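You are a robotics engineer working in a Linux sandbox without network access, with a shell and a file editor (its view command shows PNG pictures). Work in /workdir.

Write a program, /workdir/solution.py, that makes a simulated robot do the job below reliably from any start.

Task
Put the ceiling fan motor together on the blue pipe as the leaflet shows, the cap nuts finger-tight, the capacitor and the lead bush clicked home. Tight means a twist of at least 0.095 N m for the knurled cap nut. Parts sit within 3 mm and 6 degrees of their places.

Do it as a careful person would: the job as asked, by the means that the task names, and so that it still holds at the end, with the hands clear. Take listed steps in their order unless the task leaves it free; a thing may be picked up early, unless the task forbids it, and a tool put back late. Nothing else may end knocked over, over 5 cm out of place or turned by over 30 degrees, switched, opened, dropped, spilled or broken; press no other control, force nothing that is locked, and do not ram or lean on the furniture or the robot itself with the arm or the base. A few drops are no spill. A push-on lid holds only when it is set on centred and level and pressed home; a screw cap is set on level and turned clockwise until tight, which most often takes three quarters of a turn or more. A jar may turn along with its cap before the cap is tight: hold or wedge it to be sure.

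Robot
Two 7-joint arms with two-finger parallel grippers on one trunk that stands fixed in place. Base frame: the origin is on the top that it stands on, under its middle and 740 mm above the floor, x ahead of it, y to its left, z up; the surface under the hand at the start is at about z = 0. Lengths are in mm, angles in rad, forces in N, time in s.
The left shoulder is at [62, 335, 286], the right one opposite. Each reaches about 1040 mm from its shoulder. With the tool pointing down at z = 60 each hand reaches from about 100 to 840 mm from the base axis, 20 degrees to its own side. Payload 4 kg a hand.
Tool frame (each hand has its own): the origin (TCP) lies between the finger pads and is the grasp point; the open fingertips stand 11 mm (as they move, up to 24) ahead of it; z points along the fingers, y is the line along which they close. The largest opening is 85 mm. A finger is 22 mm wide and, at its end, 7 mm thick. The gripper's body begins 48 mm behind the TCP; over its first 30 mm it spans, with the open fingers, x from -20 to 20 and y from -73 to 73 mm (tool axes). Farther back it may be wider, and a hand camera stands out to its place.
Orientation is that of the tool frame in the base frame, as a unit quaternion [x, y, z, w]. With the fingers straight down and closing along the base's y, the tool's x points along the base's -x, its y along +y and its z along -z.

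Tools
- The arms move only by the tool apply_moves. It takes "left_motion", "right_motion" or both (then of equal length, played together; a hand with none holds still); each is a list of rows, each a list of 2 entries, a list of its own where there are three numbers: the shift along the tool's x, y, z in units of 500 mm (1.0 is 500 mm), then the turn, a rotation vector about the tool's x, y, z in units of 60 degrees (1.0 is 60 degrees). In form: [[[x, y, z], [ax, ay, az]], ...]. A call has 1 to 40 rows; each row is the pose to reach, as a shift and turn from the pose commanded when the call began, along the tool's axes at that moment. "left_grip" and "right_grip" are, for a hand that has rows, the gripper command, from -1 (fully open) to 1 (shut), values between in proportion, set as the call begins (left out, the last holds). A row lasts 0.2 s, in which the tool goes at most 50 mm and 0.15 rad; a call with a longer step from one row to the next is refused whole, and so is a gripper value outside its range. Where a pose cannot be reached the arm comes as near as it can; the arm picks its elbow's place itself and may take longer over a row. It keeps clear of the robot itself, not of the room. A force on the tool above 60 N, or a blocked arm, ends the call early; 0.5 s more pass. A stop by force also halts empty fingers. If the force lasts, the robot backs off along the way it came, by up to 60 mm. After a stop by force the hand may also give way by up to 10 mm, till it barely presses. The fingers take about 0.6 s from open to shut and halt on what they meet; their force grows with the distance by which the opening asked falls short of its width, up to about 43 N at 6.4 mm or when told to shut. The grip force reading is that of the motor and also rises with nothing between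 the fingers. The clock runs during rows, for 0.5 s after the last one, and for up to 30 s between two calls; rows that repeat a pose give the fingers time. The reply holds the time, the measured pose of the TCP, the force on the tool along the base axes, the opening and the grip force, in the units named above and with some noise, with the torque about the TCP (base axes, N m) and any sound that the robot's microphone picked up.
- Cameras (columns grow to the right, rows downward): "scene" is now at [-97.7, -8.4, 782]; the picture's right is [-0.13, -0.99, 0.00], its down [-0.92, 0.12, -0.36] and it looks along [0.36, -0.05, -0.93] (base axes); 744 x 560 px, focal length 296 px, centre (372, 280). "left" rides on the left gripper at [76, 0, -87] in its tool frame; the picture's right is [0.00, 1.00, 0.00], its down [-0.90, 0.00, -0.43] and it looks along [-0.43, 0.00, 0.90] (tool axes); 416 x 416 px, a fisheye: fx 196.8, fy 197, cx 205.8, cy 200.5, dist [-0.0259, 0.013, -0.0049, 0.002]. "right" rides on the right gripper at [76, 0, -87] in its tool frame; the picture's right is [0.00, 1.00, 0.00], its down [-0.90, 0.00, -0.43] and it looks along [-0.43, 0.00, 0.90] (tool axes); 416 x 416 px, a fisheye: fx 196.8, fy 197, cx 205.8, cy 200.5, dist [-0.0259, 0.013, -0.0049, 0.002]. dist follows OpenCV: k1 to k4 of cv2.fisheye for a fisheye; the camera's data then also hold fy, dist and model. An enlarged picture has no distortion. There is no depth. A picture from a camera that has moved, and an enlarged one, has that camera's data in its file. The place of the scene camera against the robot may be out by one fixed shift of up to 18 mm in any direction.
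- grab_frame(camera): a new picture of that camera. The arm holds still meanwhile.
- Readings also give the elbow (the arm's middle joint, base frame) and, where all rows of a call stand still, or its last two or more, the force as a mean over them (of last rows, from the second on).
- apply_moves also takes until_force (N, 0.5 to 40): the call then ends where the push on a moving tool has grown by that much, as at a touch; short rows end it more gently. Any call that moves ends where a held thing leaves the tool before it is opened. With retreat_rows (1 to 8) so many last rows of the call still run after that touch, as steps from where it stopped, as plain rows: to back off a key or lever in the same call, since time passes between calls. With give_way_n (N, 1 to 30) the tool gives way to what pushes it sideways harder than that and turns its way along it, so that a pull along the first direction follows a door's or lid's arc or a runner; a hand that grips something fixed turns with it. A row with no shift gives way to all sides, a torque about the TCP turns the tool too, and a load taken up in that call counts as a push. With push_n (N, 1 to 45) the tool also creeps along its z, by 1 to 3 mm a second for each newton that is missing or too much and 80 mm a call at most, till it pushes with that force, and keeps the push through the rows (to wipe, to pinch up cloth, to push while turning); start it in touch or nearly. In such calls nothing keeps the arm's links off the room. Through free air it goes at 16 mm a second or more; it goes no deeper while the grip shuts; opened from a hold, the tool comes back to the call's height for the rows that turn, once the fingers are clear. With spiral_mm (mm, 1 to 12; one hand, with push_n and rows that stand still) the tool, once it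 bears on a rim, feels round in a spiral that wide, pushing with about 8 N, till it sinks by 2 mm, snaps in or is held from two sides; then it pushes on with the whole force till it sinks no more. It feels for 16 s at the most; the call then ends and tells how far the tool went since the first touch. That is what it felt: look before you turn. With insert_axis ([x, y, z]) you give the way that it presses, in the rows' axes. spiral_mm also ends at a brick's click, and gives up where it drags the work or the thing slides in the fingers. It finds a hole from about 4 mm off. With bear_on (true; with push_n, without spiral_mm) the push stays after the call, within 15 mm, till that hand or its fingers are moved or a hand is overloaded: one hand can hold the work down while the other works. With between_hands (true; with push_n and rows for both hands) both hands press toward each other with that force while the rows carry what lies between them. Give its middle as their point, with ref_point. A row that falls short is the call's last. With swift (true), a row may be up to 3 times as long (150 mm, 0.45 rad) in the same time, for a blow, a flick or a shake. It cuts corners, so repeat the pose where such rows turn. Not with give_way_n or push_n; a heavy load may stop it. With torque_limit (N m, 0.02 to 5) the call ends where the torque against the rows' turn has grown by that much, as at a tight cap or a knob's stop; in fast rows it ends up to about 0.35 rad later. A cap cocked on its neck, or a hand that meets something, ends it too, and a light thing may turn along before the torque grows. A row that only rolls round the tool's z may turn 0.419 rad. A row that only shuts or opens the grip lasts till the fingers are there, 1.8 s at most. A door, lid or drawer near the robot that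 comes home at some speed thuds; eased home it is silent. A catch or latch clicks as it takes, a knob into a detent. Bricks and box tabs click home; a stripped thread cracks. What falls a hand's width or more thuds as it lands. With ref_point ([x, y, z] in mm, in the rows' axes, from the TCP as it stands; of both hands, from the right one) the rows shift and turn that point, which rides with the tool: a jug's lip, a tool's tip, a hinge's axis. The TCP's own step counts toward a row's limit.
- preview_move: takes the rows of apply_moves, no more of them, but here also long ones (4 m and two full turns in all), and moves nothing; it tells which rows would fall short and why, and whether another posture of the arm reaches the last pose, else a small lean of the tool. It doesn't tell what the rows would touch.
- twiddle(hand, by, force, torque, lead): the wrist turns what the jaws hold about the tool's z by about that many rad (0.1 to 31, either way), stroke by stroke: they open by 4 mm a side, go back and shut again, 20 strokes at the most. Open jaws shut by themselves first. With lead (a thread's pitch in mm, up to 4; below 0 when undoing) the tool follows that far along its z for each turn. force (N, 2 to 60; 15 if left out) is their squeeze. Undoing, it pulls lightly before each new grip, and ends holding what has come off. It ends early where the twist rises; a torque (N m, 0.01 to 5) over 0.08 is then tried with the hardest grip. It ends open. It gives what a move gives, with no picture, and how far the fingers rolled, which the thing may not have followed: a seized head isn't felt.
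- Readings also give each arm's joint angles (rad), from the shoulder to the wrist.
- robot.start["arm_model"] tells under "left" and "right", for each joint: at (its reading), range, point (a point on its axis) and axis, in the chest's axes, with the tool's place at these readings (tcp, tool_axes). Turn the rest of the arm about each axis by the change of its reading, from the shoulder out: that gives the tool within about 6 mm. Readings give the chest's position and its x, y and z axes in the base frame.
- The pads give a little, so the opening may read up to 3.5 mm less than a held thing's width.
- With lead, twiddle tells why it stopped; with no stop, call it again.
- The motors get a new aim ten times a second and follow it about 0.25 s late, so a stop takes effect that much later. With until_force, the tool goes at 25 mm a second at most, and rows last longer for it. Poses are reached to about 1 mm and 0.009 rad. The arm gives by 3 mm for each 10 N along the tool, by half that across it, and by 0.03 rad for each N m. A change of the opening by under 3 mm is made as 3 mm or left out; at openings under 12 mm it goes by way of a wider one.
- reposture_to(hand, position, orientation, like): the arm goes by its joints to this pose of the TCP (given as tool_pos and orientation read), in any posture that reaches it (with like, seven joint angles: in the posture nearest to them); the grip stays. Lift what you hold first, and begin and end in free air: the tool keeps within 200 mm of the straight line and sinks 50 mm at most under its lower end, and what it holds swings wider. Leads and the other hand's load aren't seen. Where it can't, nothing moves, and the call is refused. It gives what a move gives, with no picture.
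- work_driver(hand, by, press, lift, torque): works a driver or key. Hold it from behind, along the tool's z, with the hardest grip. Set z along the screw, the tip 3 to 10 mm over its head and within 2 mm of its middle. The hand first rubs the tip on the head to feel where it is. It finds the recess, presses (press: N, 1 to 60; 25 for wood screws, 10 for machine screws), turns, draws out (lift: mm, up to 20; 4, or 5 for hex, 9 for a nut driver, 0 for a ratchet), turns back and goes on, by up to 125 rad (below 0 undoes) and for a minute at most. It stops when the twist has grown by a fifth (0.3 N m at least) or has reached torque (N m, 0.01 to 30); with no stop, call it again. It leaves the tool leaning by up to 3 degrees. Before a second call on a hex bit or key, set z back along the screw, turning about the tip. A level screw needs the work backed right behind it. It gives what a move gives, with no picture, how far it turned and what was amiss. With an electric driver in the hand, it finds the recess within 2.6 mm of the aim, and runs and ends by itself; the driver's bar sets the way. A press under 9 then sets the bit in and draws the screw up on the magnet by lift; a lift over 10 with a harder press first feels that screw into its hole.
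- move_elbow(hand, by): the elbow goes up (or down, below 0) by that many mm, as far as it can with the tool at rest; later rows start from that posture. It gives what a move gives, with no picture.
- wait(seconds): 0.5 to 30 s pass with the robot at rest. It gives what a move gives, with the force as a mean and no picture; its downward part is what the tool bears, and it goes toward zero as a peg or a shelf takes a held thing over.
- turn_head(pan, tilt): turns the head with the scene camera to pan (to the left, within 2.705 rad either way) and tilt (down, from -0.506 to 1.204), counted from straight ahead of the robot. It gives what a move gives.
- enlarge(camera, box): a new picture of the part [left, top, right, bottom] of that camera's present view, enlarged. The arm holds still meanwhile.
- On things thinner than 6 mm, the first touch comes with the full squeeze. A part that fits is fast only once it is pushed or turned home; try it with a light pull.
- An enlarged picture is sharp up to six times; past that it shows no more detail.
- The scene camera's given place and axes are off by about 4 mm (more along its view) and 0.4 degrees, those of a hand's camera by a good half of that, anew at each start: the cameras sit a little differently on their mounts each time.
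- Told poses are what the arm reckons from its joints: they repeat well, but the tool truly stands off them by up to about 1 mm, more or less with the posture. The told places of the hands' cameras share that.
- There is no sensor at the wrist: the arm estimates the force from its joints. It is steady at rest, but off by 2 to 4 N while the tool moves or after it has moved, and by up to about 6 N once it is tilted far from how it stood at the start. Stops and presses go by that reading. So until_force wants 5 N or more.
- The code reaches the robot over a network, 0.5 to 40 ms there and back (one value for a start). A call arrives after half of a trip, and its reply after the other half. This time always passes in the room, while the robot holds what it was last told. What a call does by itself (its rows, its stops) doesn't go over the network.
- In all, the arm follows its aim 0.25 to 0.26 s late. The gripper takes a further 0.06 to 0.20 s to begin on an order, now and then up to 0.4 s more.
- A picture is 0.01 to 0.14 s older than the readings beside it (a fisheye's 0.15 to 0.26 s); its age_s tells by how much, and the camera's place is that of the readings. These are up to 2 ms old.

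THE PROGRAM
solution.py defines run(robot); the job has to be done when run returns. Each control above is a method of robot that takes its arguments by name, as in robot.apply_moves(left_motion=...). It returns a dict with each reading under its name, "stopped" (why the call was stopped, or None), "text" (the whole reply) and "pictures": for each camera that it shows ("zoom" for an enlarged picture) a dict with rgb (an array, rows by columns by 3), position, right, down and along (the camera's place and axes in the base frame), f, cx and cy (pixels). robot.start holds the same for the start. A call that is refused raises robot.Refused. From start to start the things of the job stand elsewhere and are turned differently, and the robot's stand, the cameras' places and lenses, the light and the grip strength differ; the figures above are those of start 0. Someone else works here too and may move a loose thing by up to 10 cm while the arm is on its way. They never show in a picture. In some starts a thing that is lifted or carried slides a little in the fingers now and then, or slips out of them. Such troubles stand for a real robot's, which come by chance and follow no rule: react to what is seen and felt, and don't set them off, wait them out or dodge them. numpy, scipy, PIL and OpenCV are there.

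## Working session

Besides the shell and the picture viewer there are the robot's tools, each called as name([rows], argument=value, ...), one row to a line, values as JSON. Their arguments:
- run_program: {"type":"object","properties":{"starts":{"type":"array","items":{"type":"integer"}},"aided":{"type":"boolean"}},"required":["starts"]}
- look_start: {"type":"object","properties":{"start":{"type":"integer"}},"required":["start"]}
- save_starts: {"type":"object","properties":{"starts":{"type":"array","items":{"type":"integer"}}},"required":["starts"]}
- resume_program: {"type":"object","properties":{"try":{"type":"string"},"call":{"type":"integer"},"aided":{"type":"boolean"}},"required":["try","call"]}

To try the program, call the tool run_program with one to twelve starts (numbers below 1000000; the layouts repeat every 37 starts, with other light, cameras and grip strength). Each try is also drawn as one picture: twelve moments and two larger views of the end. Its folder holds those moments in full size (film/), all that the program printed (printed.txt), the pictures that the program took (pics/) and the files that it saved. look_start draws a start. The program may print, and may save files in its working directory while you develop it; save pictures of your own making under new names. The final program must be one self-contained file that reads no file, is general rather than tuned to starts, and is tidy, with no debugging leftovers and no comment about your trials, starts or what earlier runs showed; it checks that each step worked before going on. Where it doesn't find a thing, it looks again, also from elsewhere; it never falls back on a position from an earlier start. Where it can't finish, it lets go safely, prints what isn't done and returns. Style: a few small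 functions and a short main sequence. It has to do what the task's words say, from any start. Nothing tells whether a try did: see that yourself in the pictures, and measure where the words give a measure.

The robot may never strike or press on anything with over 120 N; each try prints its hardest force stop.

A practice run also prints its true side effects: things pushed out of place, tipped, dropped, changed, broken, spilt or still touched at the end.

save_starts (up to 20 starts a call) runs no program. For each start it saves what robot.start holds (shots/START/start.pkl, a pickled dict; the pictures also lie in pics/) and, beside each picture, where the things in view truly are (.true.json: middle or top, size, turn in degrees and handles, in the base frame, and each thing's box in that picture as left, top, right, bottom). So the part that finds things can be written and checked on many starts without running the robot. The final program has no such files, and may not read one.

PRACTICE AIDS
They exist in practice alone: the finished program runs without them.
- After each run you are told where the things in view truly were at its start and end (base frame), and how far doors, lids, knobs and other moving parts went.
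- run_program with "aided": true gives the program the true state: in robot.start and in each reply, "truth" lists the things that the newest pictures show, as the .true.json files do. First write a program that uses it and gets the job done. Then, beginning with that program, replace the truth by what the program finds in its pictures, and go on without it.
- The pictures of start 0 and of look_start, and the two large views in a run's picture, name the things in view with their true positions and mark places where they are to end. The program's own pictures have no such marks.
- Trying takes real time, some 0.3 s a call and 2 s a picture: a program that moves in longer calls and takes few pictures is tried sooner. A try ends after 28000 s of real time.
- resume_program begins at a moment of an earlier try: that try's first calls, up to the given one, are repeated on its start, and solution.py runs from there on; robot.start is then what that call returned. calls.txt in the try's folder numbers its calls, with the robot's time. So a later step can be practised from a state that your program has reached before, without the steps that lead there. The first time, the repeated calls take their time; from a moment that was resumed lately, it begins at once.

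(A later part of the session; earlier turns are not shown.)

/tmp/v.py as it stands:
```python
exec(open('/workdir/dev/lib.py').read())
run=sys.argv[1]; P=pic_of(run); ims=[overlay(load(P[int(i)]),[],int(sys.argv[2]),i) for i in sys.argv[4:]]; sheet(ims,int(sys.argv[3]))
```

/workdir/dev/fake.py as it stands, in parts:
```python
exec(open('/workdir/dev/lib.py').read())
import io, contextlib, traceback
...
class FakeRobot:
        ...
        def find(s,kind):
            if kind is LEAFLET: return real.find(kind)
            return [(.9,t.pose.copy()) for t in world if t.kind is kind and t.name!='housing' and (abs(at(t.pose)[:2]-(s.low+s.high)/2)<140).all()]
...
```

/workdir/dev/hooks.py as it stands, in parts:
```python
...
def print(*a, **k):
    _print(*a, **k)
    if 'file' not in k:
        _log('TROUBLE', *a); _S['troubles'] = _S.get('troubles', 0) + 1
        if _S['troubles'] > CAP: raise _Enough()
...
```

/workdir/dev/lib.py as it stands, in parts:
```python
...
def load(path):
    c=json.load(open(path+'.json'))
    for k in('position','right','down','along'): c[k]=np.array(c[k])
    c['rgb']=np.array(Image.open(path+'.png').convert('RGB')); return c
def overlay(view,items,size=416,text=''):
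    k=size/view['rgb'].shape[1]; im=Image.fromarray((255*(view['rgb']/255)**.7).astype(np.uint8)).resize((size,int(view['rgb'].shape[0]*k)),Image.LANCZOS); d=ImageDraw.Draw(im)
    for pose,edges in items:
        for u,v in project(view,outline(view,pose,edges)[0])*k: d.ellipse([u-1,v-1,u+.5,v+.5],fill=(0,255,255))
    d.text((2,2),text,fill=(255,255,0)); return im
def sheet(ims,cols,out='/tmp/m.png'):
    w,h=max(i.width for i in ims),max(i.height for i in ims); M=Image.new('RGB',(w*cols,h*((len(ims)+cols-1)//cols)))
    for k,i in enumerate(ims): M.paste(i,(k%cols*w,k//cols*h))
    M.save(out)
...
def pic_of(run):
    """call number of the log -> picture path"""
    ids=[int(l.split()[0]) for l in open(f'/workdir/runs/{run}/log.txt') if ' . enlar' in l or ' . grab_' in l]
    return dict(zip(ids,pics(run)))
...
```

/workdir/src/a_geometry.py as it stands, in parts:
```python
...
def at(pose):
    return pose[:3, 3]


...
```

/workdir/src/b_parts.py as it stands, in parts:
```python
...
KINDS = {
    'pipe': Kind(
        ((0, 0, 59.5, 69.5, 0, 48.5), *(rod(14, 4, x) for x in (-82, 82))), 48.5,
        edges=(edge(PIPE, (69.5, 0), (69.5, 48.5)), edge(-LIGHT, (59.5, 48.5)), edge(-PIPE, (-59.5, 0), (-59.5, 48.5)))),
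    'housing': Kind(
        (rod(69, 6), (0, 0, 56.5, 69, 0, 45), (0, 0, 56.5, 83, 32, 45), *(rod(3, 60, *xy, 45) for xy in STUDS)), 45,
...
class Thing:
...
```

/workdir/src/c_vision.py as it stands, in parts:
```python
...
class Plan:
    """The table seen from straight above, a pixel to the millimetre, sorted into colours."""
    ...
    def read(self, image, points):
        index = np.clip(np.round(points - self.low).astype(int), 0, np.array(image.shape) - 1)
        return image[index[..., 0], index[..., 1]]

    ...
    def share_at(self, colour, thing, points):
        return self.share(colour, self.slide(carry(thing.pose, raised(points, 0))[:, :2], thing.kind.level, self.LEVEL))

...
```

```bash
cd /workdir; grep -n -E "TROUBLE|handle|survey|search" runs/019_start2/log.txt | cut -c1-160 | head -40; /tmp/L 019_start2 205 300 210 | grep -v "\. "
```

```text
52:  41    100 survey
65:  51    113 search 
118:  80    204 handle housing
157: 104    246 handle spacer
186: 125    276 handle housing
244: 162    342 handle black bearing
264: 177    374 TROUBLE black bearing: it slipped out
266: 178    376 survey
312: 213    437 handle stator
330: 225    452 TROUBLE stator: it is not there as expected
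348: 237    465 TROUBLE stator: it is not there as expected
366: 249    480 TROUBLE stator: it is not there as expected
387: 264    504 TROUBLE stator: it is not there as expected
434: 291    542 handle spacer
477: 315    576 handle blue bearing
514: 339    615 handle cover
560: 364    652 handle washer
596: 390    699 TROUBLE washer: it did not go down into its place
599: 391    700 TROUBLE washer: there is no place to set it down
602: 392    702 TROUBLE washer: there is no place to set it down
605: 393    704 TROUBLE washer: there is no place to set it down
608: 394    706 TROUBLE washer: there is no place to set it down
611: 395    708 TROUBLE washer: there is no place to set it down
614: 396    709 TROUBLE washer: there is no place to set it down
617: 397    711 TROUBLE washer: there is no place to set it down
620: 398    713 TROUBLE washer: there is no place to set it down
623: 399    715 TROUBLE washer: there is no place to set it down
205 fit measure q 1.00 x 0.34 0.68 -0.01 [372.9 118.1 123.6 | tilt 0.1 yaw 0.6] TRUTH aled bearing [372.0, 118.0, 129.0] foot 124.0 tilt 0 yaw -138.0
206 fit aimed_seat q 0.63 x 0.45 -0.82 -0.10 0.006 [386.4 144.7 37.9 | tilt 0.0 yaw -89.3] TRUTH aled bearing [372.0, 118.0, 129.0] foot 124.0 tilt 0 yaw -138.0
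212 confirm right black bearing
213 fit is_seated q 1.00 x 0.03 0.23 0.18 [386.4 144.9 44.1 | tilt 0.0 yaw 0.3] TRUTH aled bearing [386.0, 145.0, 49.0] foot 44.0 tilt 0 yaw -136.0
213 handle stator
219 fit study q 0.39 x -0.03 -0.64 -0.96 -0.005 [366.2 -89.7 -9.2 | tilt 10.3 yaw -0.2] TRUTH d fan stator [357.0, -85.0, 63.0] foot -20.0 tilt 22 yaw 10.0
219 sight right stator [366.2 -89.7 -9.2 | tilt 10.3 yaw -0.2] tool [375.9 -75.0 87.4 | tilt 10.3 yaw 60.3]
224 fit locate q 0.15 x 0.65 0.84 -0.41 -0.025 0.002 [366.8 -88.9 -9.8 | tilt 11.6 yaw -0.3] TRUTH d fan stator [357.0, -85.0, 63.0] foot -20.0 tilt 22 yaw 10.0
225 TROUBLE stator: it is not there as expected
225 look_into [366.2 -89.7 111.8] 
231 fit study q 0.39 x 0.73 -0.14 -1.08 0.005 0.012 [353.5 -86.4 -5.9 | tilt 22.8 yaw -0.6] TRUTH d fan stator [357.0, -85.0, 63.0] foot -20.0 tilt 22 yaw 10.0
231 sight right stator [353.5 -86.4 -5.9 | tilt 22.8 yaw -0.6] tool [391.0 -79.5 84.6 | tilt 22.8 yaw 15.7]
236 fit locate q 0.24 x -0.67 -0.32 0.06 -0.001 0.001 [352.9 -86.7 -5.6 | tilt 22.9 yaw -0.6] TRUTH d fan stator [357.0, -85.0, 63.0] foot -20.0 tilt 22 yaw 10.0
237 TROUBLE stator: it is not there as expected
237 look_into [353.5 -86.4 115.1] 
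243 fit study q 0.45 x 3.88 -0.59 1.26 -0.024 [360.5 -94.8 2.1 | tilt 28.0 yaw -2.0] TRUTH d fan stator [357.0, -85.0, 63.0] foot -20.0 tilt 22 yaw 10.0
243 sight right stator [360.5 -94.8 2.1 | tilt 28.0 yaw -2.0] tool [366.7 -49.2 88.9 | tilt 28.0 yaw 106.3]
248 fit locate q 0.07 x 0.27 0.26 -0.03 -0.003 0.003 [360.7 -94.6 2.0 | tilt 28.1 yaw -2.1] TRUTH d fan stator [357.0, -85.0, 63.0] foot -20.0 tilt 22 yaw 10.0
249 TROUBLE stator: it is not there as expected
249 look_into [360.5 -94.8 123.1] 
255 fit study q 0.37 x 0.89 0.63 0.84 0.009 -0.007 [346.1 -98.6 -5.2 | tilt 42.9 yaw -7.8] TRUTH d fan stator [357.0, -85.0, 63.0] foot -20.0 tilt 22 yaw 10.0
255 sight left stator [346.1 -98.6 -5.2 | tilt 42.9 yaw -7.8] tool [393.0 -50.9 66.7 | tilt 42.9 yaw -21.1]
263 fit locate q 0.17 x 0.76 1.08 -0.11 -0.012 0.003 [346.6 -97.8 -6.2 | tilt 43.5 yaw -7.9] TRUTH d fan stator [357.0, -85.0, 63.0] foot -20.0 tilt 22 yaw 10.0
264 TROUBLE stator: it is not there as expected
264 look_into [346.1 -98.6 115.8] 
270 fit study q 0.90 x -5.59 -0.73 0.56 -0.008 0.048 [375.8 -69.2 8.1 | tilt 22.5 yaw -2.6] TRUTH d fan stator [357.0, -85.0, 63.0] foot -20.0 tilt 22 yaw 10.0
270 sight left stator [375.8 -69.2 8.1 | tilt 22.5 yaw -2.6] tool [348.3 -94.8 98.8 | tilt 22.5 yaw -73.5]
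275 fit locate q 0.87 x -0.60 -0.61 -0.00 -0.008 0.008 [375.3 -69.8 7.8 | tilt 21.8 yaw -2.5] TRUTH d fan stator [357.0, -85.0, 63.0] foot -20.0 tilt 22 yaw 10.0
283 fit measure q 0.88 x 0.34 -0.54 -0.13 -0.011 0.033 [327.4 178.4 123.0 | tilt 1.8 yaw 45.6] TRUTH d fan stator [325.0, 179.0, 183.0] foot 123.0 tilt 1 yaw 57.0
283 fit measure q 0.87 x 1.28 -0.58 -1.16 -0.011 0.025 [327.7 178.4 124.0 | tilt 1.4 yaw 45.6] TRUTH d fan stator [325.0, 179.0, 183.0] foot 123.0 tilt 1 yaw 57.0
283 fit measure q 0.44 x -0.04 -0.06 -0.04 0.001 0.005 [325.4 180.1 119.9 | tilt 0.2 yaw 45.6] TRUTH d fan stator [325.0, 179.0, 183.0] foot 123.0 tilt 1 yaw 57.0
283 fit measure q 0.38 x -0.72 -0.04 -0.12 0.001 -0.011 [323.6 181.1 116.9 | tilt 0.8 yaw 45.6] TRUTH d fan stator [325.0, 179.0, 183.0] foot 123.0 tilt 1 yaw 57.0
283 fit measure q 0.19 x -0.74 -0.00 -0.02 0.001 -0.027 [322.3 181.7 113.9 | tilt 1.7 yaw 45.6] TRUTH d fan stator [325.0, 179.0, 183.0] foot 123.0 tilt 1 yaw 57.0
283 fit measure q 0.07 x -0.52 0.00 -0.04 -0.012 [323.5 181.0 110.9 | tilt 0.9 yaw 45.6] TRUTH d fan stator [325.0, 179.0, 183.0] foot 123.0 tilt 1 yaw 57.0
283 fit measure q 0.03 x -0.02 0.00 -0.00 -0.001 [324.9 180.2 107.8 | tilt 0.2 yaw 45.6] TRUTH d fan stator [325.0, 179.0, 183.0] foot 123.0 tilt 1 yaw 57.0
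283 fit measure q 0.06 x 0.21 -0.01 0.02 0.006 [325.7 179.8 104.8 | tilt 0.2 yaw 45.6] TRUTH d fan stator [325.0, 179.0, 183.0] foot 123.0 tilt 1 yaw 57.0
283 fit measure q 0.06 x 0.26 -0.02 0.02 0.001 0.008 [325.9 179.8 101.8 | tilt 0.3 yaw 45.6] TRUTH d fan stator [325.0, 179.0, 183.0] foot 123.0 tilt 1 yaw 57.0
283 fit measure q 0.07 x 0.08 -0.02 0.01 0.001 0.003 [325.4 180.1 98.8 | tilt 0.1 yaw 45.6] TRUTH d fan stator [325.0, 179.0, 183.0] foot 123.0 tilt 1 yaw 57.0
284 fit aimed_seat q 1.00 x 0.02 0.13 0.01 [387.3 145.2 44.0 | tilt 0.0 yaw -89.7] TRUTH aled bearing [386.0, 145.0, 49.0] foot 44.0 tilt 0 yaw -136.0
290 confirm left stator
291 fit is_seated q 0.88 x -0.05 -0.23 0.06 [387.5 145.0 45.1 | tilt 0.0 yaw 45.3] TRUTH d fan stator [385.0, 145.0, 104.0] foot 45.0 tilt 0 yaw 57.0
291 handle spacer
294 sight left spacer [280.3 44.3 0.0 | tilt 0.0 yaw 0.0] tool [280.3 44.3 26.0 | tilt 0.0 yaw -90.0]
299 fit locate q 0.80 x -1.12 0.64 0.006 [279.2 45.0 0.0 | tilt 0.0 yaw -0.0] TRUTH brass spacer [277.0, 45.0, 5.0] foot 0.0 tilt 0 yaw 147.0
299 fit locate q 0.12 x -1.99 0.96 0.001 [282.8 45.3 0.0 | tilt 0.0 yaw 0.0] TRUTH brass spacer [277.0, 45.0, 5.0] foot 0.0 tilt 0 yaw 147.0
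299 fit locate q 0.13 x -0.23 -0.93 -0.001 [282.4 47.3 -0.0 | tilt 0.0 yaw -0.0] TRUTH brass spacer [277.0, 45.0, 5.0] foot 0.0 tilt 0 yaw 147.0
299 fit locate q 0.80 x 1.13 -3.25 0.001 [279.2 45.0 0.0 | tilt 0.0 yaw -0.0] TRUTH brass spacer [277.0, 45.0, 5.0] foot 0.0 tilt 0 yaw 147.0
299 fit locate q 0.80 x 3.37 0.64 0.005 [279.2 45.0 0.0 | tilt 0.0 yaw -0.0] TRUTH brass spacer [277.0, 45.0, 5.0] foot 0.0 tilt 0 yaw 147.0
299 fit locate q 0.17 x 0.25 0.81 0.001 [278.3 41.2 0.0 | tilt 0.0 yaw -0.0] TRUTH brass spacer [277.0, 45.0, 5.0] foot 0.0 tilt 0 yaw 147.0
299 fit locate q 0.14 x -0.34 0.42 [282.2 40.9 0.0 | tilt 0.0 yaw 0.0] TRUTH brass spacer [277.0, 45.0, 5.0] foot 0.0 tilt 0 yaw 147.0
```

```bash
cd /workdir; grep -n -E "TROUBLE|handle|survey|search|empty" runs/019_start16/log.txt | cut -c1-160 | head -40; grep update runs/019_start16/log.txt | cut -c1-700 | head -12; cat runs/019_start16/printed.txt
```

```text
52:  41    100 survey
65:  51    112 search 
122:  85    223 empty_pipe
123:  85    223 handle housing
146: 101    251 TROUBLE housing: stopped (left hand): the held thing left the tool; the commanded pose is now the measured one
148: 102    252 survey
165: 115    278 handle nut
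194: 136    308 handle housing
195: 136    308 survey
207: 146    315 handle housing
208: 146    315 search 
267: 182    426 handle housing
268: 182    426 handle stator
296: 203    462 survey
308: 213    470 handle housing
309: 213    470 search 
356: 239    545 handle housing
357: 239    545 handle cover
389: 258    583 survey
401: 268    595 handle housing
402: 268    595 search 
420: 277    624 handle housing
421: 277    624 TROUBLE Stopped, since no housing was found where it can be taken. Not fitted: black bearing, stator, spacer, blue bearing, cover, washer, washe
  51    112 update cover 773,-104 89; leaning stator 284,142 80; rail 756,63 99; rest 341,-74 99; clip 542,-154 92; lying capacitor 141,-64 93; blue bearing 416,-55 81; black bearing 282,-161 85; spacer 470,7 88; bush 510,143 99; nut 614,122 95; nut 626,-146 94; nut 675,163 92; washer 772,63 99; washer 693,62 99; washer 732,63 99; washer 812,64 99
  54    130 update clip 543,-152 93; nut 629,-144 96; washer 735,63 99; washer 696,63 99; cover 773,-104 89; leaning stator 284,142 80; rail 756,63 99; rest 341,-74 99; lying capacitor 141,-64 93; blue bearing 416,-55 81; black bearing 282,-161 85; spacer 470,7 88; bush 510,143 99; nut 614,122 95; nut 675,163 92; washer 772,63 99; washer 812,64 99
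  56    133 update clip 543,-152 93; nut 629,-144 96; washer 735,63 99; washer 696,63 99; cover 773,-104 89; leaning stator 284,142 80; rail 756,63 99; rest 341,-74 99; lying capacitor 141,-64 93; blue bearing 416,-55 81; black bearing 282,-161 85; spacer 470,7 88; bush 510,143 99; nut 614,122 95; nut 675,163 92; washer 772,63 99; washer 812,64 99
  58    139 update clip 542,-154 84; blue bearing 416,-55 84; nut 628,-147 96; washer 735,63 99; washer 696,63 99; cover 773,-104 89; leaning stator 284,142 80; rail 756,63 99; rest 341,-74 99; lying capacitor 141,-64 93; black bearing 282,-161 85; spacer 470,7 88; bush 510,143 99; nut 614,122 95; nut 675,163 92; washer 772,63 99; washer 812,64 99
  60    145 update bush 512,143 99; nut 679,164 95; nut 617,123 95; washer 695,63 99; clip 542,-154 84; blue bearing 416,-55 84; nut 628,-147 96; washer 735,63 99; cover 773,-104 89; leaning stator 284,142 80; rail 756,63 99; rest 341,-74 99; lying capacitor 141,-64 93; black bearing 282,-161 85; spacer 470,7 88; washer 772,63 99; washer 812,64 99
  62    151 update rest 349,-71 87; blue bearing 417,-55 82; bush 512,143 99; nut 618,123 96; nut 679,164 95; washer 695,63 99; clip 542,-154 84; nut 628,-147 96; washer 735,63 99; cover 773,-104 89; leaning stator 284,142 80; rail 756,63 99; lying capacitor 141,-64 93; black bearing 282,-161 85; spacer 470,7 88; washer 772,63 99; washer 812,64 99
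  67    166 update rest 349,-71 87; blue bearing 417,-55 82; bush 512,143 99; nut 618,123 96; nut 679,164 95; washer 695,63 99; clip 542,-154 84; nut 628,-147 96; washer 735,63 99; cover 773,-104 89; leaning stator 284,142 80; rail 756,63 99; lying capacitor 141,-64 93; black bearing 282,-161 85; spacer 470,7 88; washer 772,63 99; washer 812,64 99
  69    171 update leaning stator 288,148 87; rest 349,-71 87; blue bearing 417,-55 82; bush 512,143 99; nut 618,123 96; nut 679,164 95; washer 695,63 99; clip 542,-154 84; nut 628,-147 96; washer 735,63 99; cover 773,-104 89; rail 756,63 99; lying capacitor 141,-64 93; black bearing 282,-161 85; spacer 470,7 88; washer 772,63 99; washer 812,64 99
  71    174 update lying capacitor 145,-64 84; black bearing 280,-161 79; leaning stator 288,148 87; rest 349,-71 87; blue bearing 417,-55 82; bush 512,143 99; nut 618,123 96; nut 679,164 95; washer 695,63 99; clip 542,-154 84; nut 628,-147 96; washer 735,63 99; cover 773,-104 89; rail 756,63 99; spacer 470,7 88; washer 772,63 99; washer 812,64 99
  77    191 update lying capacitor 145,-64 84; black bearing 280,-161 79; leaning stator 288,148 87; rest 349,-71 87; blue bearing 417,-55 82; bush 512,143 99; nut 618,123 96; nut 679,164 95; washer 695,63 99; clip 542,-154 84; nut 628,-147 96; washer 735,63 99; cover 773,-104 89; rail 756,63 99; spacer 470,7 88; washer 772,63 99; washer 812,64 99
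  80    202 update lying capacitor 145,-64 84; black bearing 280,-161 79; leaning stator 288,148 87; rest 349,-71 87; blue bearing 417,-55 82; bush 512,143 99; nut 618,123 96; nut 679,164 95; washer 695,63 99; clip 542,-154 84; nut 628,-147 96; washer 735,63 99; cover 773,-104 89; rail 756,63 99; spacer 470,7 88; washer 772,63 99; washer 812,64 99
  85    223 update lying capacitor 145,-64 84; black bearing 280,-161 79; leaning stator 288,148 87; rest 349,-71 87; blue bearing 417,-55 82; bush 512,143 99; nut 618,123 96; nut 679,164 95; washer 695,63 99; clip 542,-154 84; nut 628,-147 96; washer 735,63 99; cover 773,-104 89; rail 756,63 99; spacer 470,7 88; washer 772,63 99; washer 812,64 99
housing: stopped (left hand): the held thing left the tool; the commanded pose is now the measured one
Stopped, since no housing was found where it can be taken. Not fitted: black bearing, stator, spacer, blue bearing, cover, washer, washer, washer, washer, nut, nut, nut, nut, clip, capacitor, bush
```

```bash
cd /workdir; /tmp/L 019_start16 85 146 200; python3 /tmp/v.py 019_start16 700 2 51 115 2>&1 | tail -1; ls runs/019_start16/pics | head -80 | tr '\n' ' '
```

```text
85 empty_pipe
85 handle housing
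85 look_into [544.6 -34.9 101. ] 
86 . repos l  [544.8  11.3 214.7] F [0.6 2.  0.5] gap 85.0  
89 . repos l  [533.7 -41.2 214.5] F [-0.6  2.3  0.6] gap 85.0  
90 fit study q 0.95 x -0.54 0.13 -0.14 0.002 0.009 [545.1 -35.0 37.9 | tilt 0.5 yaw 180.0] TRUTH otor housing [545.0, -35.0, 68.0] foot 38.0 tilt 0 yaw -180.0
90 sight left housing [545.1 -35.0 37.9 | tilt 0.5 yaw 179.7] tool [544.8 -35.0 67.1 | tilt 0.5 yaw -0.3]
91 . repos l  [544.8 -35.1 219.6] F [-0.1  2.8 -0.1] gap 85.0  
93 . apply l {'left_grip': -0.27} [544.8 -35.1 219.6] F [ 0.   2.8 -0.2] gap 54.2  
94 . apply l  [543.9 -34.9 126.7] F [0.5 2.6 0.2] gap 54.2  
95 fit locate q 0.87 x 0.36 -0.36 -0.15 0.002 -0.004 [544.7 -34.7 37.7 | tilt 0.3 yaw 179.7] TRUTH otor housing [545.0, -35.0, 68.0] foot 38.0 tilt 0 yaw -180.0
96 . apply l  [544.2 -34.1 116.7] F [-0.2  2.5  0.8] gap 54.2  
97 . apply l {'until_force': 8} [544.9 -34.3  66.4] F [0.2 2.5 0.7] gap 54.2  
98 . apply l {'left_grip': 1.0} [544.8 -34.9  67.1] F [0.4 0.1 0.4] gap 42.1  
99 . apply l  [544.8 -33.8 126.9] F [  0.6   2.7 -11.1] gap 42.1  
100 . apply l  [545.  -34.1 219.8] F [  0.3   3.3 -11.8] gap 42.1  
100 set_down left
101 . repos l  [504.8 176.  234.6] F [-0.9  2.2  0.8] gap 0.0 stopped (left hand): the held thing left the tool HEARD thud
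101 TROUBLE housing: stopped (left hand): the held thing left the tool
102 . wait  
102 survey
103 . repos l  [330.4 330.  339.5] F [0.9 2.2 0.5] gap 0.0  
104 . repos l  [550.6 329.7 619.8] F [ 1.3  2.3 -0.2] gap 0.0  
112 look_into [544.6 -34.9   5. ]
113 . repos r  [ 330. -330.  340.] F [1.3 0.3 0.9] gap 85.0  
114 . repos r  [517.6 -49.6 215.3] F [ 0.9 -0.1  1.3] gap 85.0  
115 handle nut
115 look_into [536.3 -51.5  18. ] 
116 . apply r  [506.4 -68.1 215. ] F [-0.1  1.7  0.5] gap 85.0  
117 sight right nut [536.6 -52.5 0.0 | tilt 0.0 yaw 0.0] tool [536.6 -52.5 27.7 | tilt 0.0 yaw 60.0]
118 . repos r  [536.7 -52.4 218.2] F [-0.7 -1.1  0.6] gap 85.0  
120 . apply r {'right_grip': 0.4} [536.6 -52.4 218. ] F [-0.8 -1.   0.7] gap 25.4  
121 . apply r  [537.2 -53.4  86.8] F [-0.5  0.9  0.5] gap 25.4  
122 fit locate q 0.87 x -0.82 0.67 [535.8 -51.8 0.0 | tilt 0.0 yaw -0.0] TRUTH rled cap nut [537.0, -52.0, 8.0] foot 0.0 tilt 0 yaw 94.0
123 . apply r  [535.6 -51.4  78.5] F [ 0.2 -0.2  0.4] gap 25.4  
124 . apply r {'until_force': 8} [536.  -52.8  26.8] F [0.3 0.3 1. ] gap 25.4  
125 . apply r {'right_grip': 1.0} [536.  -51.6  27.8] F [ 0.4 -0.4  0.8] gap 13.3  
126 . apply r  [536.2 -52.1  88.2] F [-1.3  0.8  0. ] gap 13.3  
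127 . apply r  [536.3 -51.5 217.9] F [ 0.5  1.  -0.8] gap 13.3  
127 set_down right
128 . repos r  [446.1  78.  218.1] F [ 0.1 -0.3 -0.3] gap 13.3  
130 . apply r  [447.1  76.7  57.5] F [-0.5  0.5  1.1] gap 13.3  
131 . apply r {'until_force': 6} [446.6  77.2  27.7] F [-0.3 -0.2  1.5] gap 13.3 stopped in row 18 (right hand): the force on the tool changed by as much as was asked; the commanded pose now lies on t
132 . apply r {'right_grip': 0.26} [446.4  77.5  27.8] F [-0.4 -0.4  1.3] gap 31.2  
133 . apply r  [445.9  76.9 214. ] F [-0.1 -0.6 -0.3] gap 31.6  
133 look_into [544.6 -34.9   5. ]
134 . repos r  [517.6 -50.7 215.4] F [-0.6  0.3  0.8] gap 31.2  
135 . apply r {'right_grip': -1.0} [517.6 -50.5 215.3] F [-0.7  0.3  0.9] gap 84.6  
136 handle housing
136 survey
137 . repos r  [ 329.7 -329.8  339.8] F [-0.1  0.6  0.7] gap 84.6  
138 . repos r  [ 549.9 -330.1  620.5] F [-1.3  0.9 -0.4] gap 84.6  
146 handle housing
146 search 
146 look_into [526.3 -32.8   5. ]
000_left.json 000_left.png 000_right.json 000_right.png 000_scene.json 000_scene.png 002_left.json 002_left.png 004_right.json 004_right.png 012_scene.json 012_scene.png 013_zoom.json 013_zoom.png 014_zoom.json 014_zoom.png 015_zoom.json 015_zoom.png 016_zoom.json 016_zoom.png 017_zoom.json 017_zoom.png 018_zoom.json 018_zoom.png 019_zoom.json 019_zoom.png 024_zoom.json 024_zoom.png 026_zoom.json 026_zoom.png 031_zoom.json 031_zoom.png 035_zoom.json 035_zoom.png 043_zoom.json 043_zoom.png 046_zoom.json 046_zoom.png 050_zoom.json 050_zoom.png 054_zoom.json 054_zoom.png 059_scene.json 059_scene.png 060_zoom.json 060_zoom.png 061_zoom.json 061_zoom.png 062_zoom.json 062_zoom.png 063_zoom.json 063_zoom.png 064_zoom.json 064_zoom.png 065_zoom.json 065_zoom.png 069_zoom.json 069_zoom.png 071_zoom.json 071_zoom.png 074_zoom.json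 074_zoom.png 076_zoom.json 076_zoom.png 079_zoom.json 079_zoom.png 085_zoom.json 085_zoom.png 088_zoom.json 088_zoom.png 090_zoom.json 090_zoom.png 097_zoom.json 097_zoom.png 101_zoom.json 101_zoom.png 108_zoom.json 108_zoom.png 110_zoom.json 110_zoom.png 
```

View /workdir/runs/019_start16/film.png

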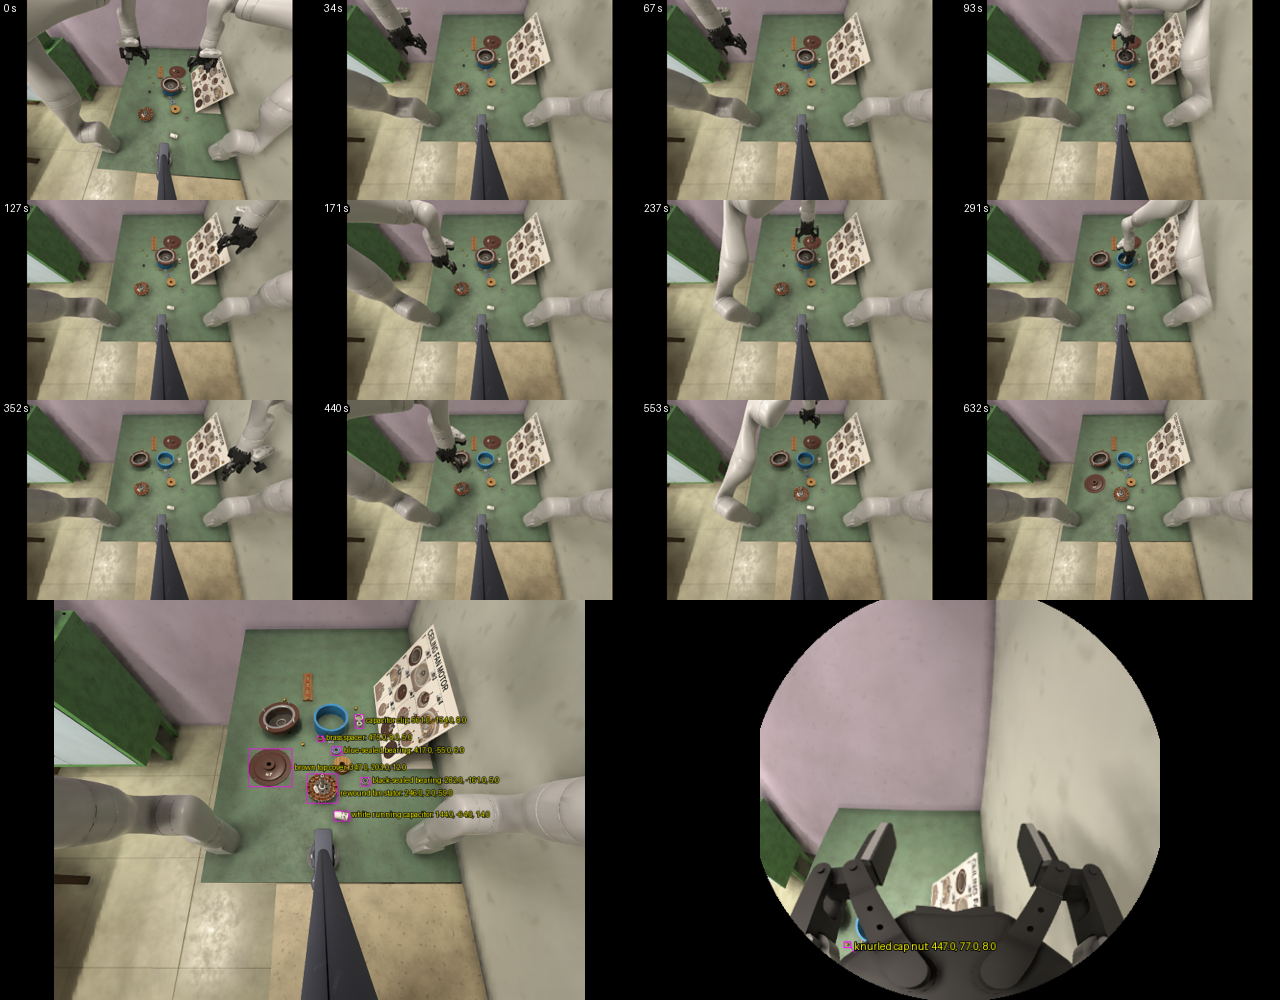

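```bash
cd /workdir; grep -h -E "TROUBLE" runs/019_start{8,0,17,13}/log.txt | cut -c1-160; cat dev/lib.py; cat > /tmp/h16.py <<'E'
exec(open('/workdir/dev/lib.py').read())
P=pic_of('019_start16')
print([k for k in P if 104<k<116])
views=[load(P[k]) for k in range(107,113) if k in P]
plan=Plan(views,(-200,-750),(1000,800))
k=replace(KINDS['housing'],least=.1)
for s,p in plan.find(k): print(s,at(p))
for s,p in plan.find(k)[:1]:
    t=Thing('housing',p)
    print([ (c,round(float(plan.share_at(c,t,pts)),2)) for c,pts in k.marks])
sheet([overlay(v,[],500,'') for v in views[3:6]],3)
E
python3 /tmp/h16.py
```

```text
  96    214 TROUBLE housing: the arm fell short
 157    326 TROUBLE black bearing: it slipped out
 183    377 TROUBLE black bearing: the fingers did not get it
 284    527 TROUBLE blue bearing: it slipped out
 200    379 TROUBLE stator: the fingers did not get it
 491    846 TROUBLE nut: the arm cannot get there
 497    863 TROUBLE nut: the arm cannot get there
 213    373 TROUBLE washer: the arm cannot get there
 217    387 TROUBLE washer: the arm cannot get there
 222    401 TROUBLE washer: the arm finds no way there
 229    418 TROUBLE washer: the arm finds no way there
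 233    425 TROUBLE washer: the arm cannot get there
 249    454 TROUBLE washer: there is no place to set it down
 250    456 TROUBLE washer: there is no place to set it down
 251    458 TROUBLE washer: there is no place to set it down
 252    460 TROUBLE washer: there is no place to set it down
 253    462 TROUBLE washer: there is no place to set it down
 254    463 TROUBLE washer: there is no place to set it down
 255    465 TROUBLE washer: there is no place to set it down
 256    467 TROUBLE washer: there is no place to set it down
 257    469 TROUBLE washer: there is no place to set it down
 258    471 TROUBLE washer: there is no place to set it down
import glob, pickle, json, sys, time
import numpy as np
from PIL import Image, ImageDraw
for _f in sorted(glob.glob('/workdir/src/*.py')): exec(compile(open(_f).read(),_f,'exec'))
np.set_printoptions(precision=2,suppress=True,linewidth=220)
def load(path):
    c=json.load(open(path+'.json'))
    for k in('position','right','down','along'): c[k]=np.array(c[k])
    c['rgb']=np.array(Image.open(path+'.png').convert('RGB')); return c
def overlay(view,items,size=416,text=''):
    k=size/view['rgb'].shape[1]; im=Image.fromarray((255*(view['rgb']/255)**.7).astype(np.uint8)).resize((size,int(view['rgb'].shape[0]*k)),Image.LANCZOS); d=ImageDraw.Draw(im)
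    for pose,edges in items:
        for u,v in project(view,outline(view,pose,edges)[0])*k: d.ellipse([u-1,v-1,u+.5,v+.5],fill=(0,255,255))
    d.text((2,2),text,fill=(255,255,0)); return im
def sheet(ims,cols,out='/tmp/m.png'):
    w,h=max(i.width for i in ims),max(i.height for i in ims); M=Image.new('RGB',(w*cols,h*((len(ims)+cols-1)//cols)))
    for k,i in enumerate(ims): M.paste(i,(k%cols*w,k//cols*h))
    M.save(out)
NAMES={'black-sealed bearing':'black bearing','blue-sealed bearing':'blue bearing','rewound fan stator':'stator','brass spacer':'spacer','brown top cover':'cover','red fibre washer':'washer','knurled cap nut':'nut','capacitor clip':'clip','white running capacitor':'lying capacitor','black lead bush':'bush','studded rotor housing':'housing'}
import os
def pics(run): return [f[:-4] for f in sorted(glob.glob(f'/workdir/runs/{run}/pics/*.png'),key=lambda f:int(os.path.basename(f).split('_')[0])) if not os.path.basename(f).startswith('000')]
def pic_of(run):
    """call number of the log -> picture path"""
    ids=[int(l.split()[0]) for l in open(f'/workdir/runs/{run}/log.txt') if ' . enlar' in l or ' . grab_' in l]
    return dict(zip(ids,pics(run)))
def ortho(views,low,high,level=10,k=1,gain=1.3):
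    xy=np.stack(np.meshgrid(np.arange(low[0],high[0],1/k),np.arange(low[1],high[1],1/k),indexing='ij'),-1)
    pts=np.dstack([xy,np.full(xy.shape[:2],level)]); im=np.full(pts.shape,np.nan,np.float32)
    for v in views: im=np.where(np.isnan(im),colours_at(v,project(v,pts)),im)
    return Image.fromarray(np.clip(np.exp(np.nan_to_num(im))*gain,0,255).astype(np.uint8)[::-1,::-1])
def show_fits(run,pick,cols=4,size=380,out='/tmp/m.png',which='after'):
    P=pic_of(run); ims=[]
    for f in pickle.load(open(f'/workdir/runs/{run}/fits.pkl','rb')):
        for v,p,e in f[which]:
            if pick(f,v['id']): ims.append(overlay(dict(v,rgb=load(P[v['id']])['rgb']),[(p,e)],size,'%d %s %s q%.2f'%(v['id'],f['step'],f['who'],f['q'])))
    sheet(ims,cols,out); return len(ims)
[106, 107, 108, 109, 110, 111, 112, 115]
0.420883446931839 [543.95 159.23   0.  ]
0.2857976257801056 [ 714.77 -332.86    0.  ]
0.22332802414894104 [ 519.51 -313.52    0.  ]
0.18866580724716187 [483.29 436.69   0.  ]
0.17557163536548615 [ 374.08 -347.5     0.  ]
0.15052835643291473 [679.61 647.73   0.  ]
0.12418702989816666 [586.12 581.11   0.  ]
0.12258993089199066 [ -89.56 -382.63    0.  ]
0.11767321079969406 [ -89.37 -231.67    0.  ]
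[('ruddy', 0.93), ('grey', 0.66), ('-ruddy', 0.62), ('-ruddy', 1.0)]
```

View /tmp/m.png

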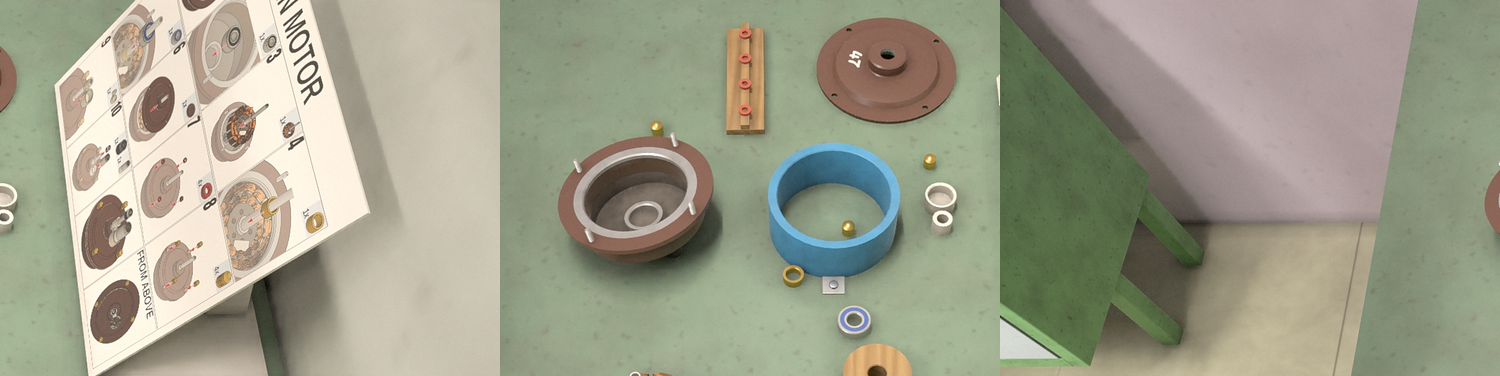

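```bash
cd /workdir; /tmp/L 019_start13 205 249 330 | grep -v "fit "; echo; /tmp/L 019_start0 486 505 330 | grep -v "fit "
```

```text
205 . apply r {'right_grip': 0.39} [337.1  42.  111.1] F [ 0.3  1.9 -0.7] gap 25.9  
206 . apply r  [337.4  42.  159.4] F [-0.2  1.5 -1.1] gap 25.9  
207 . apply r  [337.4  42.2 214.1] F [-0.4  0.8 -0.5] gap 25.9  
207 confirm right washer
208 handle washer
208 look_into [184.6 328.2  21. ] 
209 . repos r  [201.5 299.4 214.8] F [2.3 0.7 0.7] gap 25.9  
210 . apply r {'right_grip': -1.0} [201.2 298.7 214.7] F [1.  0.9 0.3] gap 84.8  
211 sight right washer [184.5 328.4 15.0 | tilt 0.0 yaw 100.8] tool [185.3 324.4 36.7 | tilt 9.7 yaw 100.8]
212 . repos r  [187.8 314.8 213.6] F [ 1.9  1.2 -0.2] gap 84.8  
213 . previ  right hand would fall short: row 2 (row 2: the arm would meet the robot's body; short by 40.0 mm and 0.0 rad; no clear posture reaches the last pose f
213 TROUBLE washer: the arm cannot get there
213 look_into [177.6 368.   21. ] 
214 . repos r  [218.  297.7 215.3] F [ 1.3 -1.1 -0.2] gap 84.8  
215 sight right washer [185.2 328.5 15.0 | tilt 0.0 yaw 100.7] tool [186.0 324.4 36.7 | tilt 9.7 yaw -79.3]
216 . repos r  [188.  313.9 213.9] F [ 0.2  0.  -0.3] gap 84.8  
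217 . previ  right hand would fall short: row 2 (row 2: the arm would meet the robot's body; short by 36.0 mm and 0.0 rad; no clear posture reaches the last pose f
217 TROUBLE washer: the arm cannot get there
217 look_into [170.7 406.7  21. ] 
218 . repos r  [188.6 376.2 214.6] F [ 0.3  0.3 -0.2] gap 84.8  
219 sight right washer [170.8 407.7 15.0 | tilt 0.0 yaw 100.8] tool [171.6 403.7 36.7 | tilt 9.7 yaw 100.8]
219 REFUSED reposture_to it found no way there; nothing moved [173.5 393.7 213.7] [ 1.4  1.1 -0.   0.4 -0.1  1.5  0.4]
220 . repos r  [189.1 376.4 304. ] F [ 1.2  0.6 -1. ] gap 84.8  
220 REFUSED reposture_to it found no way there; nothing moved [173.5 393.7 213.7] [ 1.4  1.1 -0.   0.4 -0.1  1.5  0.4]
221 . repos r  [ 329.5 -120.4  340.3] F [0.3 1.5 0.5] gap 84.8  
221 REFUSED reposture_to it found no way there; nothing moved [173.5 393.7 213.7] [ 1.4  1.1 -0.   0.4 -0.1  1.5  0.4]
222 . repos r  [ 329.4 -330.3  340.2] F [ 1.1  1.6 -0.7] gap 84.8  
222 REFUSED reposture_to it found no way there; nothing moved [173.5 393.7 213.7] [ 1.4  1.1 -0.   0.4 -0.1  1.5  0.4]
222 TROUBLE washer: the arm finds no way there
222 look_into [185.4 328.7  21. ] 
223 . repos r  [201.8 299.5 214.8] F [-0.1  1.1  0. ] gap 84.8  
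224 look_into [169.9 407.6  21. ] 
225 . repos r  [210.3 337.3 214.9] F [ 0.9 -0.8 -1.8] gap 84.8  
226 sight right washer [171.4 408.9 15.0 | tilt 0.0 yaw 100.8] tool [172.1 404.8 36.7 | tilt 9.7 yaw -79.2]
227 . repos r  [ 330.2 -120.8  340.2] F [ 1.4  1.6 -0.2] gap 84.8  
227 REFUSED reposture_to it found no way there; nothing moved [174.1 394.9 213.7] [ 1.4  1.1 -0.   0.4 -0.1  1.5 -2.8]
227 REFUSED reposture_to it found no way there; nothing moved [174.1 394.9 213.7] [ 1.4  1.1 -0.   0.4 -0.1  1.5 -2.8]
228 . repos r  [210.7 337.6 304.4] F [ 0.8  0.5 -0.3] gap 84.8  
228 REFUSED reposture_to it found no way there; nothing moved [174.1 394.9 213.7] [ 1.4  1.1 -0.   0.4 -0.1  1.5 -2.8]
229 . repos r  [ 329.5 -330.2  339.9] F [0.6 1.3 0.7] gap 84.8  
229 REFUSED reposture_to it found no way there; nothing moved [174.1 394.9 213.7] [ 1.4  1.1 -0.   0.4 -0.1  1.5 -2.8]
229 TROUBLE washer: the arm finds no way there
229 look_into [186.  330.5  21. ] 
230 . repos r  [202.2 300.9 215.1] F [0.3 0.6 0.3] gap 84.8  
231 sight right washer [184.6 328.3 15.0 | tilt 0.0 yaw 100.9] tool [185.4 324.3 36.7 | tilt 9.7 yaw 100.9]
232 . repos r  [187.3 314.2 213.4] F [ 1.4  0.6 -0.3] gap 84.8  
233 . previ  right hand would fall short: row 2 (row 2: the arm would meet the robot's body; short by 40.0 mm and 0.0 rad; no clear posture reaches the last pose f
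233 TROUBLE washer: the arm cannot get there
233 look_into [177.7 367.3  21. ] 
234 . repos r  [ 329.5 -330.1  339.7] F [0.6 0.1 0.8] gap 84.8  
235 . repos r  [ 550.1 -329.6  620.4] F [-1.   5.7 -0.6] gap 84.8  
236 . repos l  [329.4 330.  340.4] F [ 2.9 -0.4 -0.8] gap 57.5  
237 . repos l  [207.2 385.3 214.7] F [ 1.8 -0.6  1.4] gap 57.5  
238 . apply l {'left_grip': -1.0} [207.9 385.4 214.6] F [ 1.6 -0.4  1. ] gap 85.3  
239 sight left washer [179.2 368.9 15.0 | tilt 0.0 yaw 100.0] tool [177.2 379.8 36.2 | tilt 43.0 yaw 100.0]
240 . repos l  [170.5 420.1 211. ] F [-2.8 -1.1  0.4] gap 85.3  
242 . apply l {'left_grip': 0.39} [170.5 420.  211. ] F [-2.7 -1.2  0.6] gap 25.9  
243 . apply l  [169.2 419.8  80.4] F [-0.8 -1.8  0.7] gap 25.9  
245 . apply l  [171.  414.5  72.8] F [0.6 1.2 0.4] gap 25.9  
246 . apply l {'until_force': 8} [176.9 381.2  35.5] F [-0.3  0.   0.6] gap 25.9  
247 . apply l {'left_grip': 1.0} [176.8 381.2  35.7] F [-1.2 -0.6  0. ] gap 14.3  
248 . apply l  [170.1 421.2  80. ] F [-3.5 -1.5  0.8] gap 14.3  
249 . apply l  [169.8 421.5 210.4] F [-1.3 -1.3 -0.8] gap 14.3  
249 set_down left
249 TROUBLE washer: there is no place to set it down

486 . repos r  [187.9 346.2 214.2] F [ 0.3  0.4 -0.6] gap 25.2  
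487 . apply r {'right_grip': -1.0} [188.4 345.8 215.2] F [ 0.4  0.2 -0.6] gap 84.8  
488 sight right nut [147.1 415.8 0.0 | tilt 0.0 yaw 0.0] tool [151.9 411.0 30.0 | tilt 29.8 yaw 135.0]
489 . repos r  [ 329.8 -120.2  340.3] F [-0.6  0.1 -0.4] gap 84.8  
490 . repos r  [172.8 389.9 219.7] F [-0.5  0.2  0.8] gap 84.8  
491 . previ  right hand would fall short: row 2 (row 2: the arm would meet the robot's body; short by 36.0 mm and 0.0 rad; no clear posture reaches the last pose f
491 TROUBLE nut: the arm cannot get there
491 look_into [147.1 415.8  18. ] 
492 . repos r  [ 330.1 -120.7  340.1] F [-0.5 -0.4 -0.3] gap 84.8  
493 . repos r  [187.8 344.4 215.3] F [ 0.4  0.2 -0.7] gap 84.8  
494 sight right nut [147.1 416.7 0.0 | tilt 0.0 yaw 0.0] tool [151.9 411.8 30.0 | tilt 29.8 yaw -45.0]
495 . repos r  [ 330.  -120.6  340.5] F [ 0.8 -1.1  0.4] gap 84.8  
496 . repos r  [173.  390.4 219.9] F [ 0.2 -0.4 -0.6] gap 84.8  
497 . previ  right hand would fall short: row 2 (row 2: the arm would meet the robot's body; short by 36.0 mm and 0.0 rad; no clear posture reaches the last pose f
497 TROUBLE nut: the arm cannot get there
497 look_into [147.1 416.7  18. ] 
498 . repos r  [ 329.8 -330.5  339.9] F [-0.2 -0.4  0.4] gap 84.8  
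499 . repos r  [ 549.8 -330.   620.1] F [-0.1 -2.2 -0.2] gap 84.8  
500 . repos l  [329.8 330.  340.1] F [-1.4 -0.9 -1.5] gap 25.6  
501 . repos l  [178.4 434.1 214.4] F [ 0.3 -1.7 -0.2] gap 25.6  
502 . apply l {'left_grip': -1.0} [178.6 434.2 214.4] F [ 0.2 -1.7 -0.3] gap 85.2  
503 sight left nut [146.2 416.2 0.0 | tilt 0.0 yaw 0.0] tool [152.1 419.7 30.0 | tilt 29.8 yaw 30.0]
504 . apply l  [177.8 434.7 220.9] F [-0.9 -1.1 -1. ] gap 85.2  
```

```bash
cd /workdir; /tmp/L 019_start8 84 100 200; echo; /tmp/L 019_start0 189 201 200; echo; /tmp/L 019_start8 150 184 200 | grep -v "fit locate q 0.[01]"
```

```text
85 . apply l {'left_grip': -0.27} [334.9  95.3 219. ] F [-0.3  0.5  0. ] gap 54.4  
86 . apply l  [335.   95.6 127.2] F [ 0.9 -0.5  0.6] gap 54.4  
87 fit locate q 0.86 x -0.23 0.15 -0.13 0.001 -0.002 [335.0 95.2 37.7 | tilt 0.3 yaw -90.1] TRUTH otor housing [335.0, 95.0, 68.0] foot 38.0 tilt 0 yaw -90.0
88 . apply l  [334.7  95.9 116.4] F [ 0.3 -1.4  0.9] gap 54.4  
89 . apply l {'until_force': 8} [335.3  95.2  67.2] F [-0.2  0.6  0.8] gap 54.4  
90 . apply l {'left_grip': 1.0} [334.8  95.4  67. ] F [-1.9 -0.3 -0.1] gap 40.3  
91 . apply l  [334.6  95.3 126.9] F [  0.5   0.1 -11.4] gap 40.3  
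92 . apply l  [335.1  95.6 219.7] F [ -0.1   0.5 -11.2] gap 40.3  
92 set_down left
93 . repos l  [ 504.2 -158.2  219.5] F [  0.3   0.8 -12.2] gap 40.3  
95 . apply l  [ 500.9 -154.    48. ] F [  0.1   0.7 -11.4] gap 40.3  
96 . apply l  [ 502.7 -154.7  231.1] F [ -1.2   0.4 -10.9] gap 40.3  
96 TROUBLE housing: the arm fell short
97 . wait  
97 set_down left
98 . repos l  [330.7 330.2 339.6] F [  0.1  -0.4 -10.8] gap 40.3  
99 . repos l  [579.5 541.7 219.1] F [ 0.5 -1.2 -9.9] gap 40.3  

189 fit study q 0.49 x -1.25 1.65 -0.15 0.008 0.003 [302.3 -174.1 -3.7 | tilt 10.5 yaw 0.2] TRUTH d fan stator [302.0, -177.0, 62.0] foot -19.0 tilt 19 yaw -136.0
189 sight left stator [302.3 -174.1 -3.7 | tilt 10.5 yaw 0.2] tool [314.5 -181.3 95.1 | tilt 0.8 yaw -30.2]
190 . repos l  [ 315.  -182.2  289.1] F [-0.7 -0.3 -1.3] gap 84.8  
192 . apply l {'left_grip': 0.44} [ 315.  -182.2  289.2] F [-0.7 -0.3 -1.3] gap 24.4  
193 . apply l  [ 315.1 -181.7  154.3] F [-1.4 -1.  -1.1] gap 24.4  
194 fit locate q 0.32 x -0.76 0.45 0.17 0.013 -0.007 [301.6 -173.6 -3.4 | tilt 10.6 yaw 0.2] TRUTH d fan stator [302.0, -177.0, 62.0] foot -19.0 tilt 19 yaw -136.0
195 . apply l  [ 312.9 -182.7  145.6] F [ 0.5 -2.9  0.2] gap 24.4  
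196 . apply l {'until_force': 8} [ 313.3 -182.4   95.4] F [-0.1 -0.5 -0.4] gap 24.4  
197 . apply l {'left_grip': 1.0} [ 313.7 -182.7   95.8] F [ 1.2 -2.6 -1.1] gap 0.0  
198 . apply l {'left_grip': 0.44} [ 312.7 -182.    95.8] F [-0.1 -1.8 -0.7] gap 24.0  
199 . apply l  [ 316.  -181.8  154.9] F [-0.1 -0.9 -0.8] gap 24.0  
200 . apply l  [ 315.6 -182.1  214.3] F [-0.7 -0.2 -0.5] gap 24.0  
200 TROUBLE stator: the fingers did not get it
200 look_into [ 301.6 -173.6  117.6] 
201 . repos l  [ 277.4 -131.4  215.5] F [-0.5 -0.9  0. ] gap 24.0  

150 . apply l {'left_grip': -0.04} [ 246.1 -275.9  217.5] F [-0.8 -0.1  0.1] gap 44.5  
151 . apply l  [ 246.2 -275.4   86.6] F [-0.2  0.7  0.3] gap 44.5  
152 fit locate q 1.00 x -0.64 0.64 0.005 [245.4 -274.9 0.0 | tilt 0.0 yaw -0.0] TRUTH aled bearing [246.0, -275.0, 5.0] foot 0.0 tilt 0 yaw 90.0
153 . apply l  [ 245.3 -275.1   78.2] F [ 0.   0.2 -0.9] gap 44.5  
154 . apply l {'until_force': 8} [ 245.4 -274.5   26.9] F [0.2 0.  1. ] gap 44.5  
155 . apply l {'left_grip': 1.0} [ 245.9 -274.7   26.7] F [ 1.4 -0.2  1.7] gap 32.0  
156 . apply l  [ 245.3 -274.7   86.9] F [ 0.4  0.1 -0.1] gap 0.0 stopped in row 5 (left hand): the held thing left the tool 
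157 . apply l  [ 245.8 -274.4  217.7] F [-0.3  1.1 -0.1] gap 0.0  
157 TROUBLE black bearing: it slipped out
158 . wait  
158 survey
159 . repos l  [329.8 330.  339.5] F [ 0.7 -1.1  0.2] gap 0.0  
160 . repos l  [549.8 329.6 620.2] F [-0.4  2.3 -1.5] gap 0.0  
168 look_into [ 247.5 -282.    13. ] 
169 . repos l  [329.8 329.8 339.9] F [0.1 0.1 0.6] gap 0.0  
170 . repos l  [ 231.  -254.1  214.3] F [0.6 0.7 0.2] gap 0.0  
171 . apply l {'left_grip': -1.0} [ 231.4 -254.   214.9] F [0.  0.1 0.1] gap 85.1  
172 sight left black bearing [245.0 -280.0 0.0 | tilt 0.0 yaw 0.0] tool [245.0 -280.0 27.3 | tilt 0.0 yaw -75.0]
173 . repos l  [ 245.1 -280.4  217.4] F [-0.2  0.3  0.7] gap 85.1  
175 . apply l {'left_grip': -0.04} [ 245.  -280.4  217.3] F [-0.2  0.4  0.7] gap 43.9  
176 . apply l  [ 244.4 -279.9   86.6] F [ 0.3  1.1 -0.4] gap 43.9  
177 fit locate q 1.00 x -2.89 2.75 0.006 [242.1 -277.2 0.0 | tilt 0.0 yaw -0.0] TRUTH aled bearing [195.0, -244.0, 5.0] foot 0.0 tilt 0 yaw 99.0
178 . apply l  [ 242.8 -277.6   78.2] F [0.7 0.5 0.9] gap 43.9  
179 . apply l {'until_force': 8} [ 241.  -277.1   26.3] F [-1.   1.3  0. ] gap 43.9  
180 . apply l {'left_grip': 1.0} [ 241.3 -277.    26.7] F [-0.5  1.  -0.4] gap 0.0  
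181 . apply l {'left_grip': -0.04} [ 241.3 -277.    26.7] F [-0.5  1.  -0.3] gap 43.6  
182 . apply l  [ 246.1 -279.6   87.5] F [-0.7  0.  -0.2] gap 43.6  
183 . apply l  [ 245.8 -279.   214.2] F [ 0.3 -0.3  0.2] gap 43.6  
183 TROUBLE black bearing: the fingers did not get it
183 look_into [ 242.1 -277.2   13. ] 
184 . repos l  [ 226.2 -249.4  214.5] F [ 0.  -0.3  1.3] gap 43.6  
```

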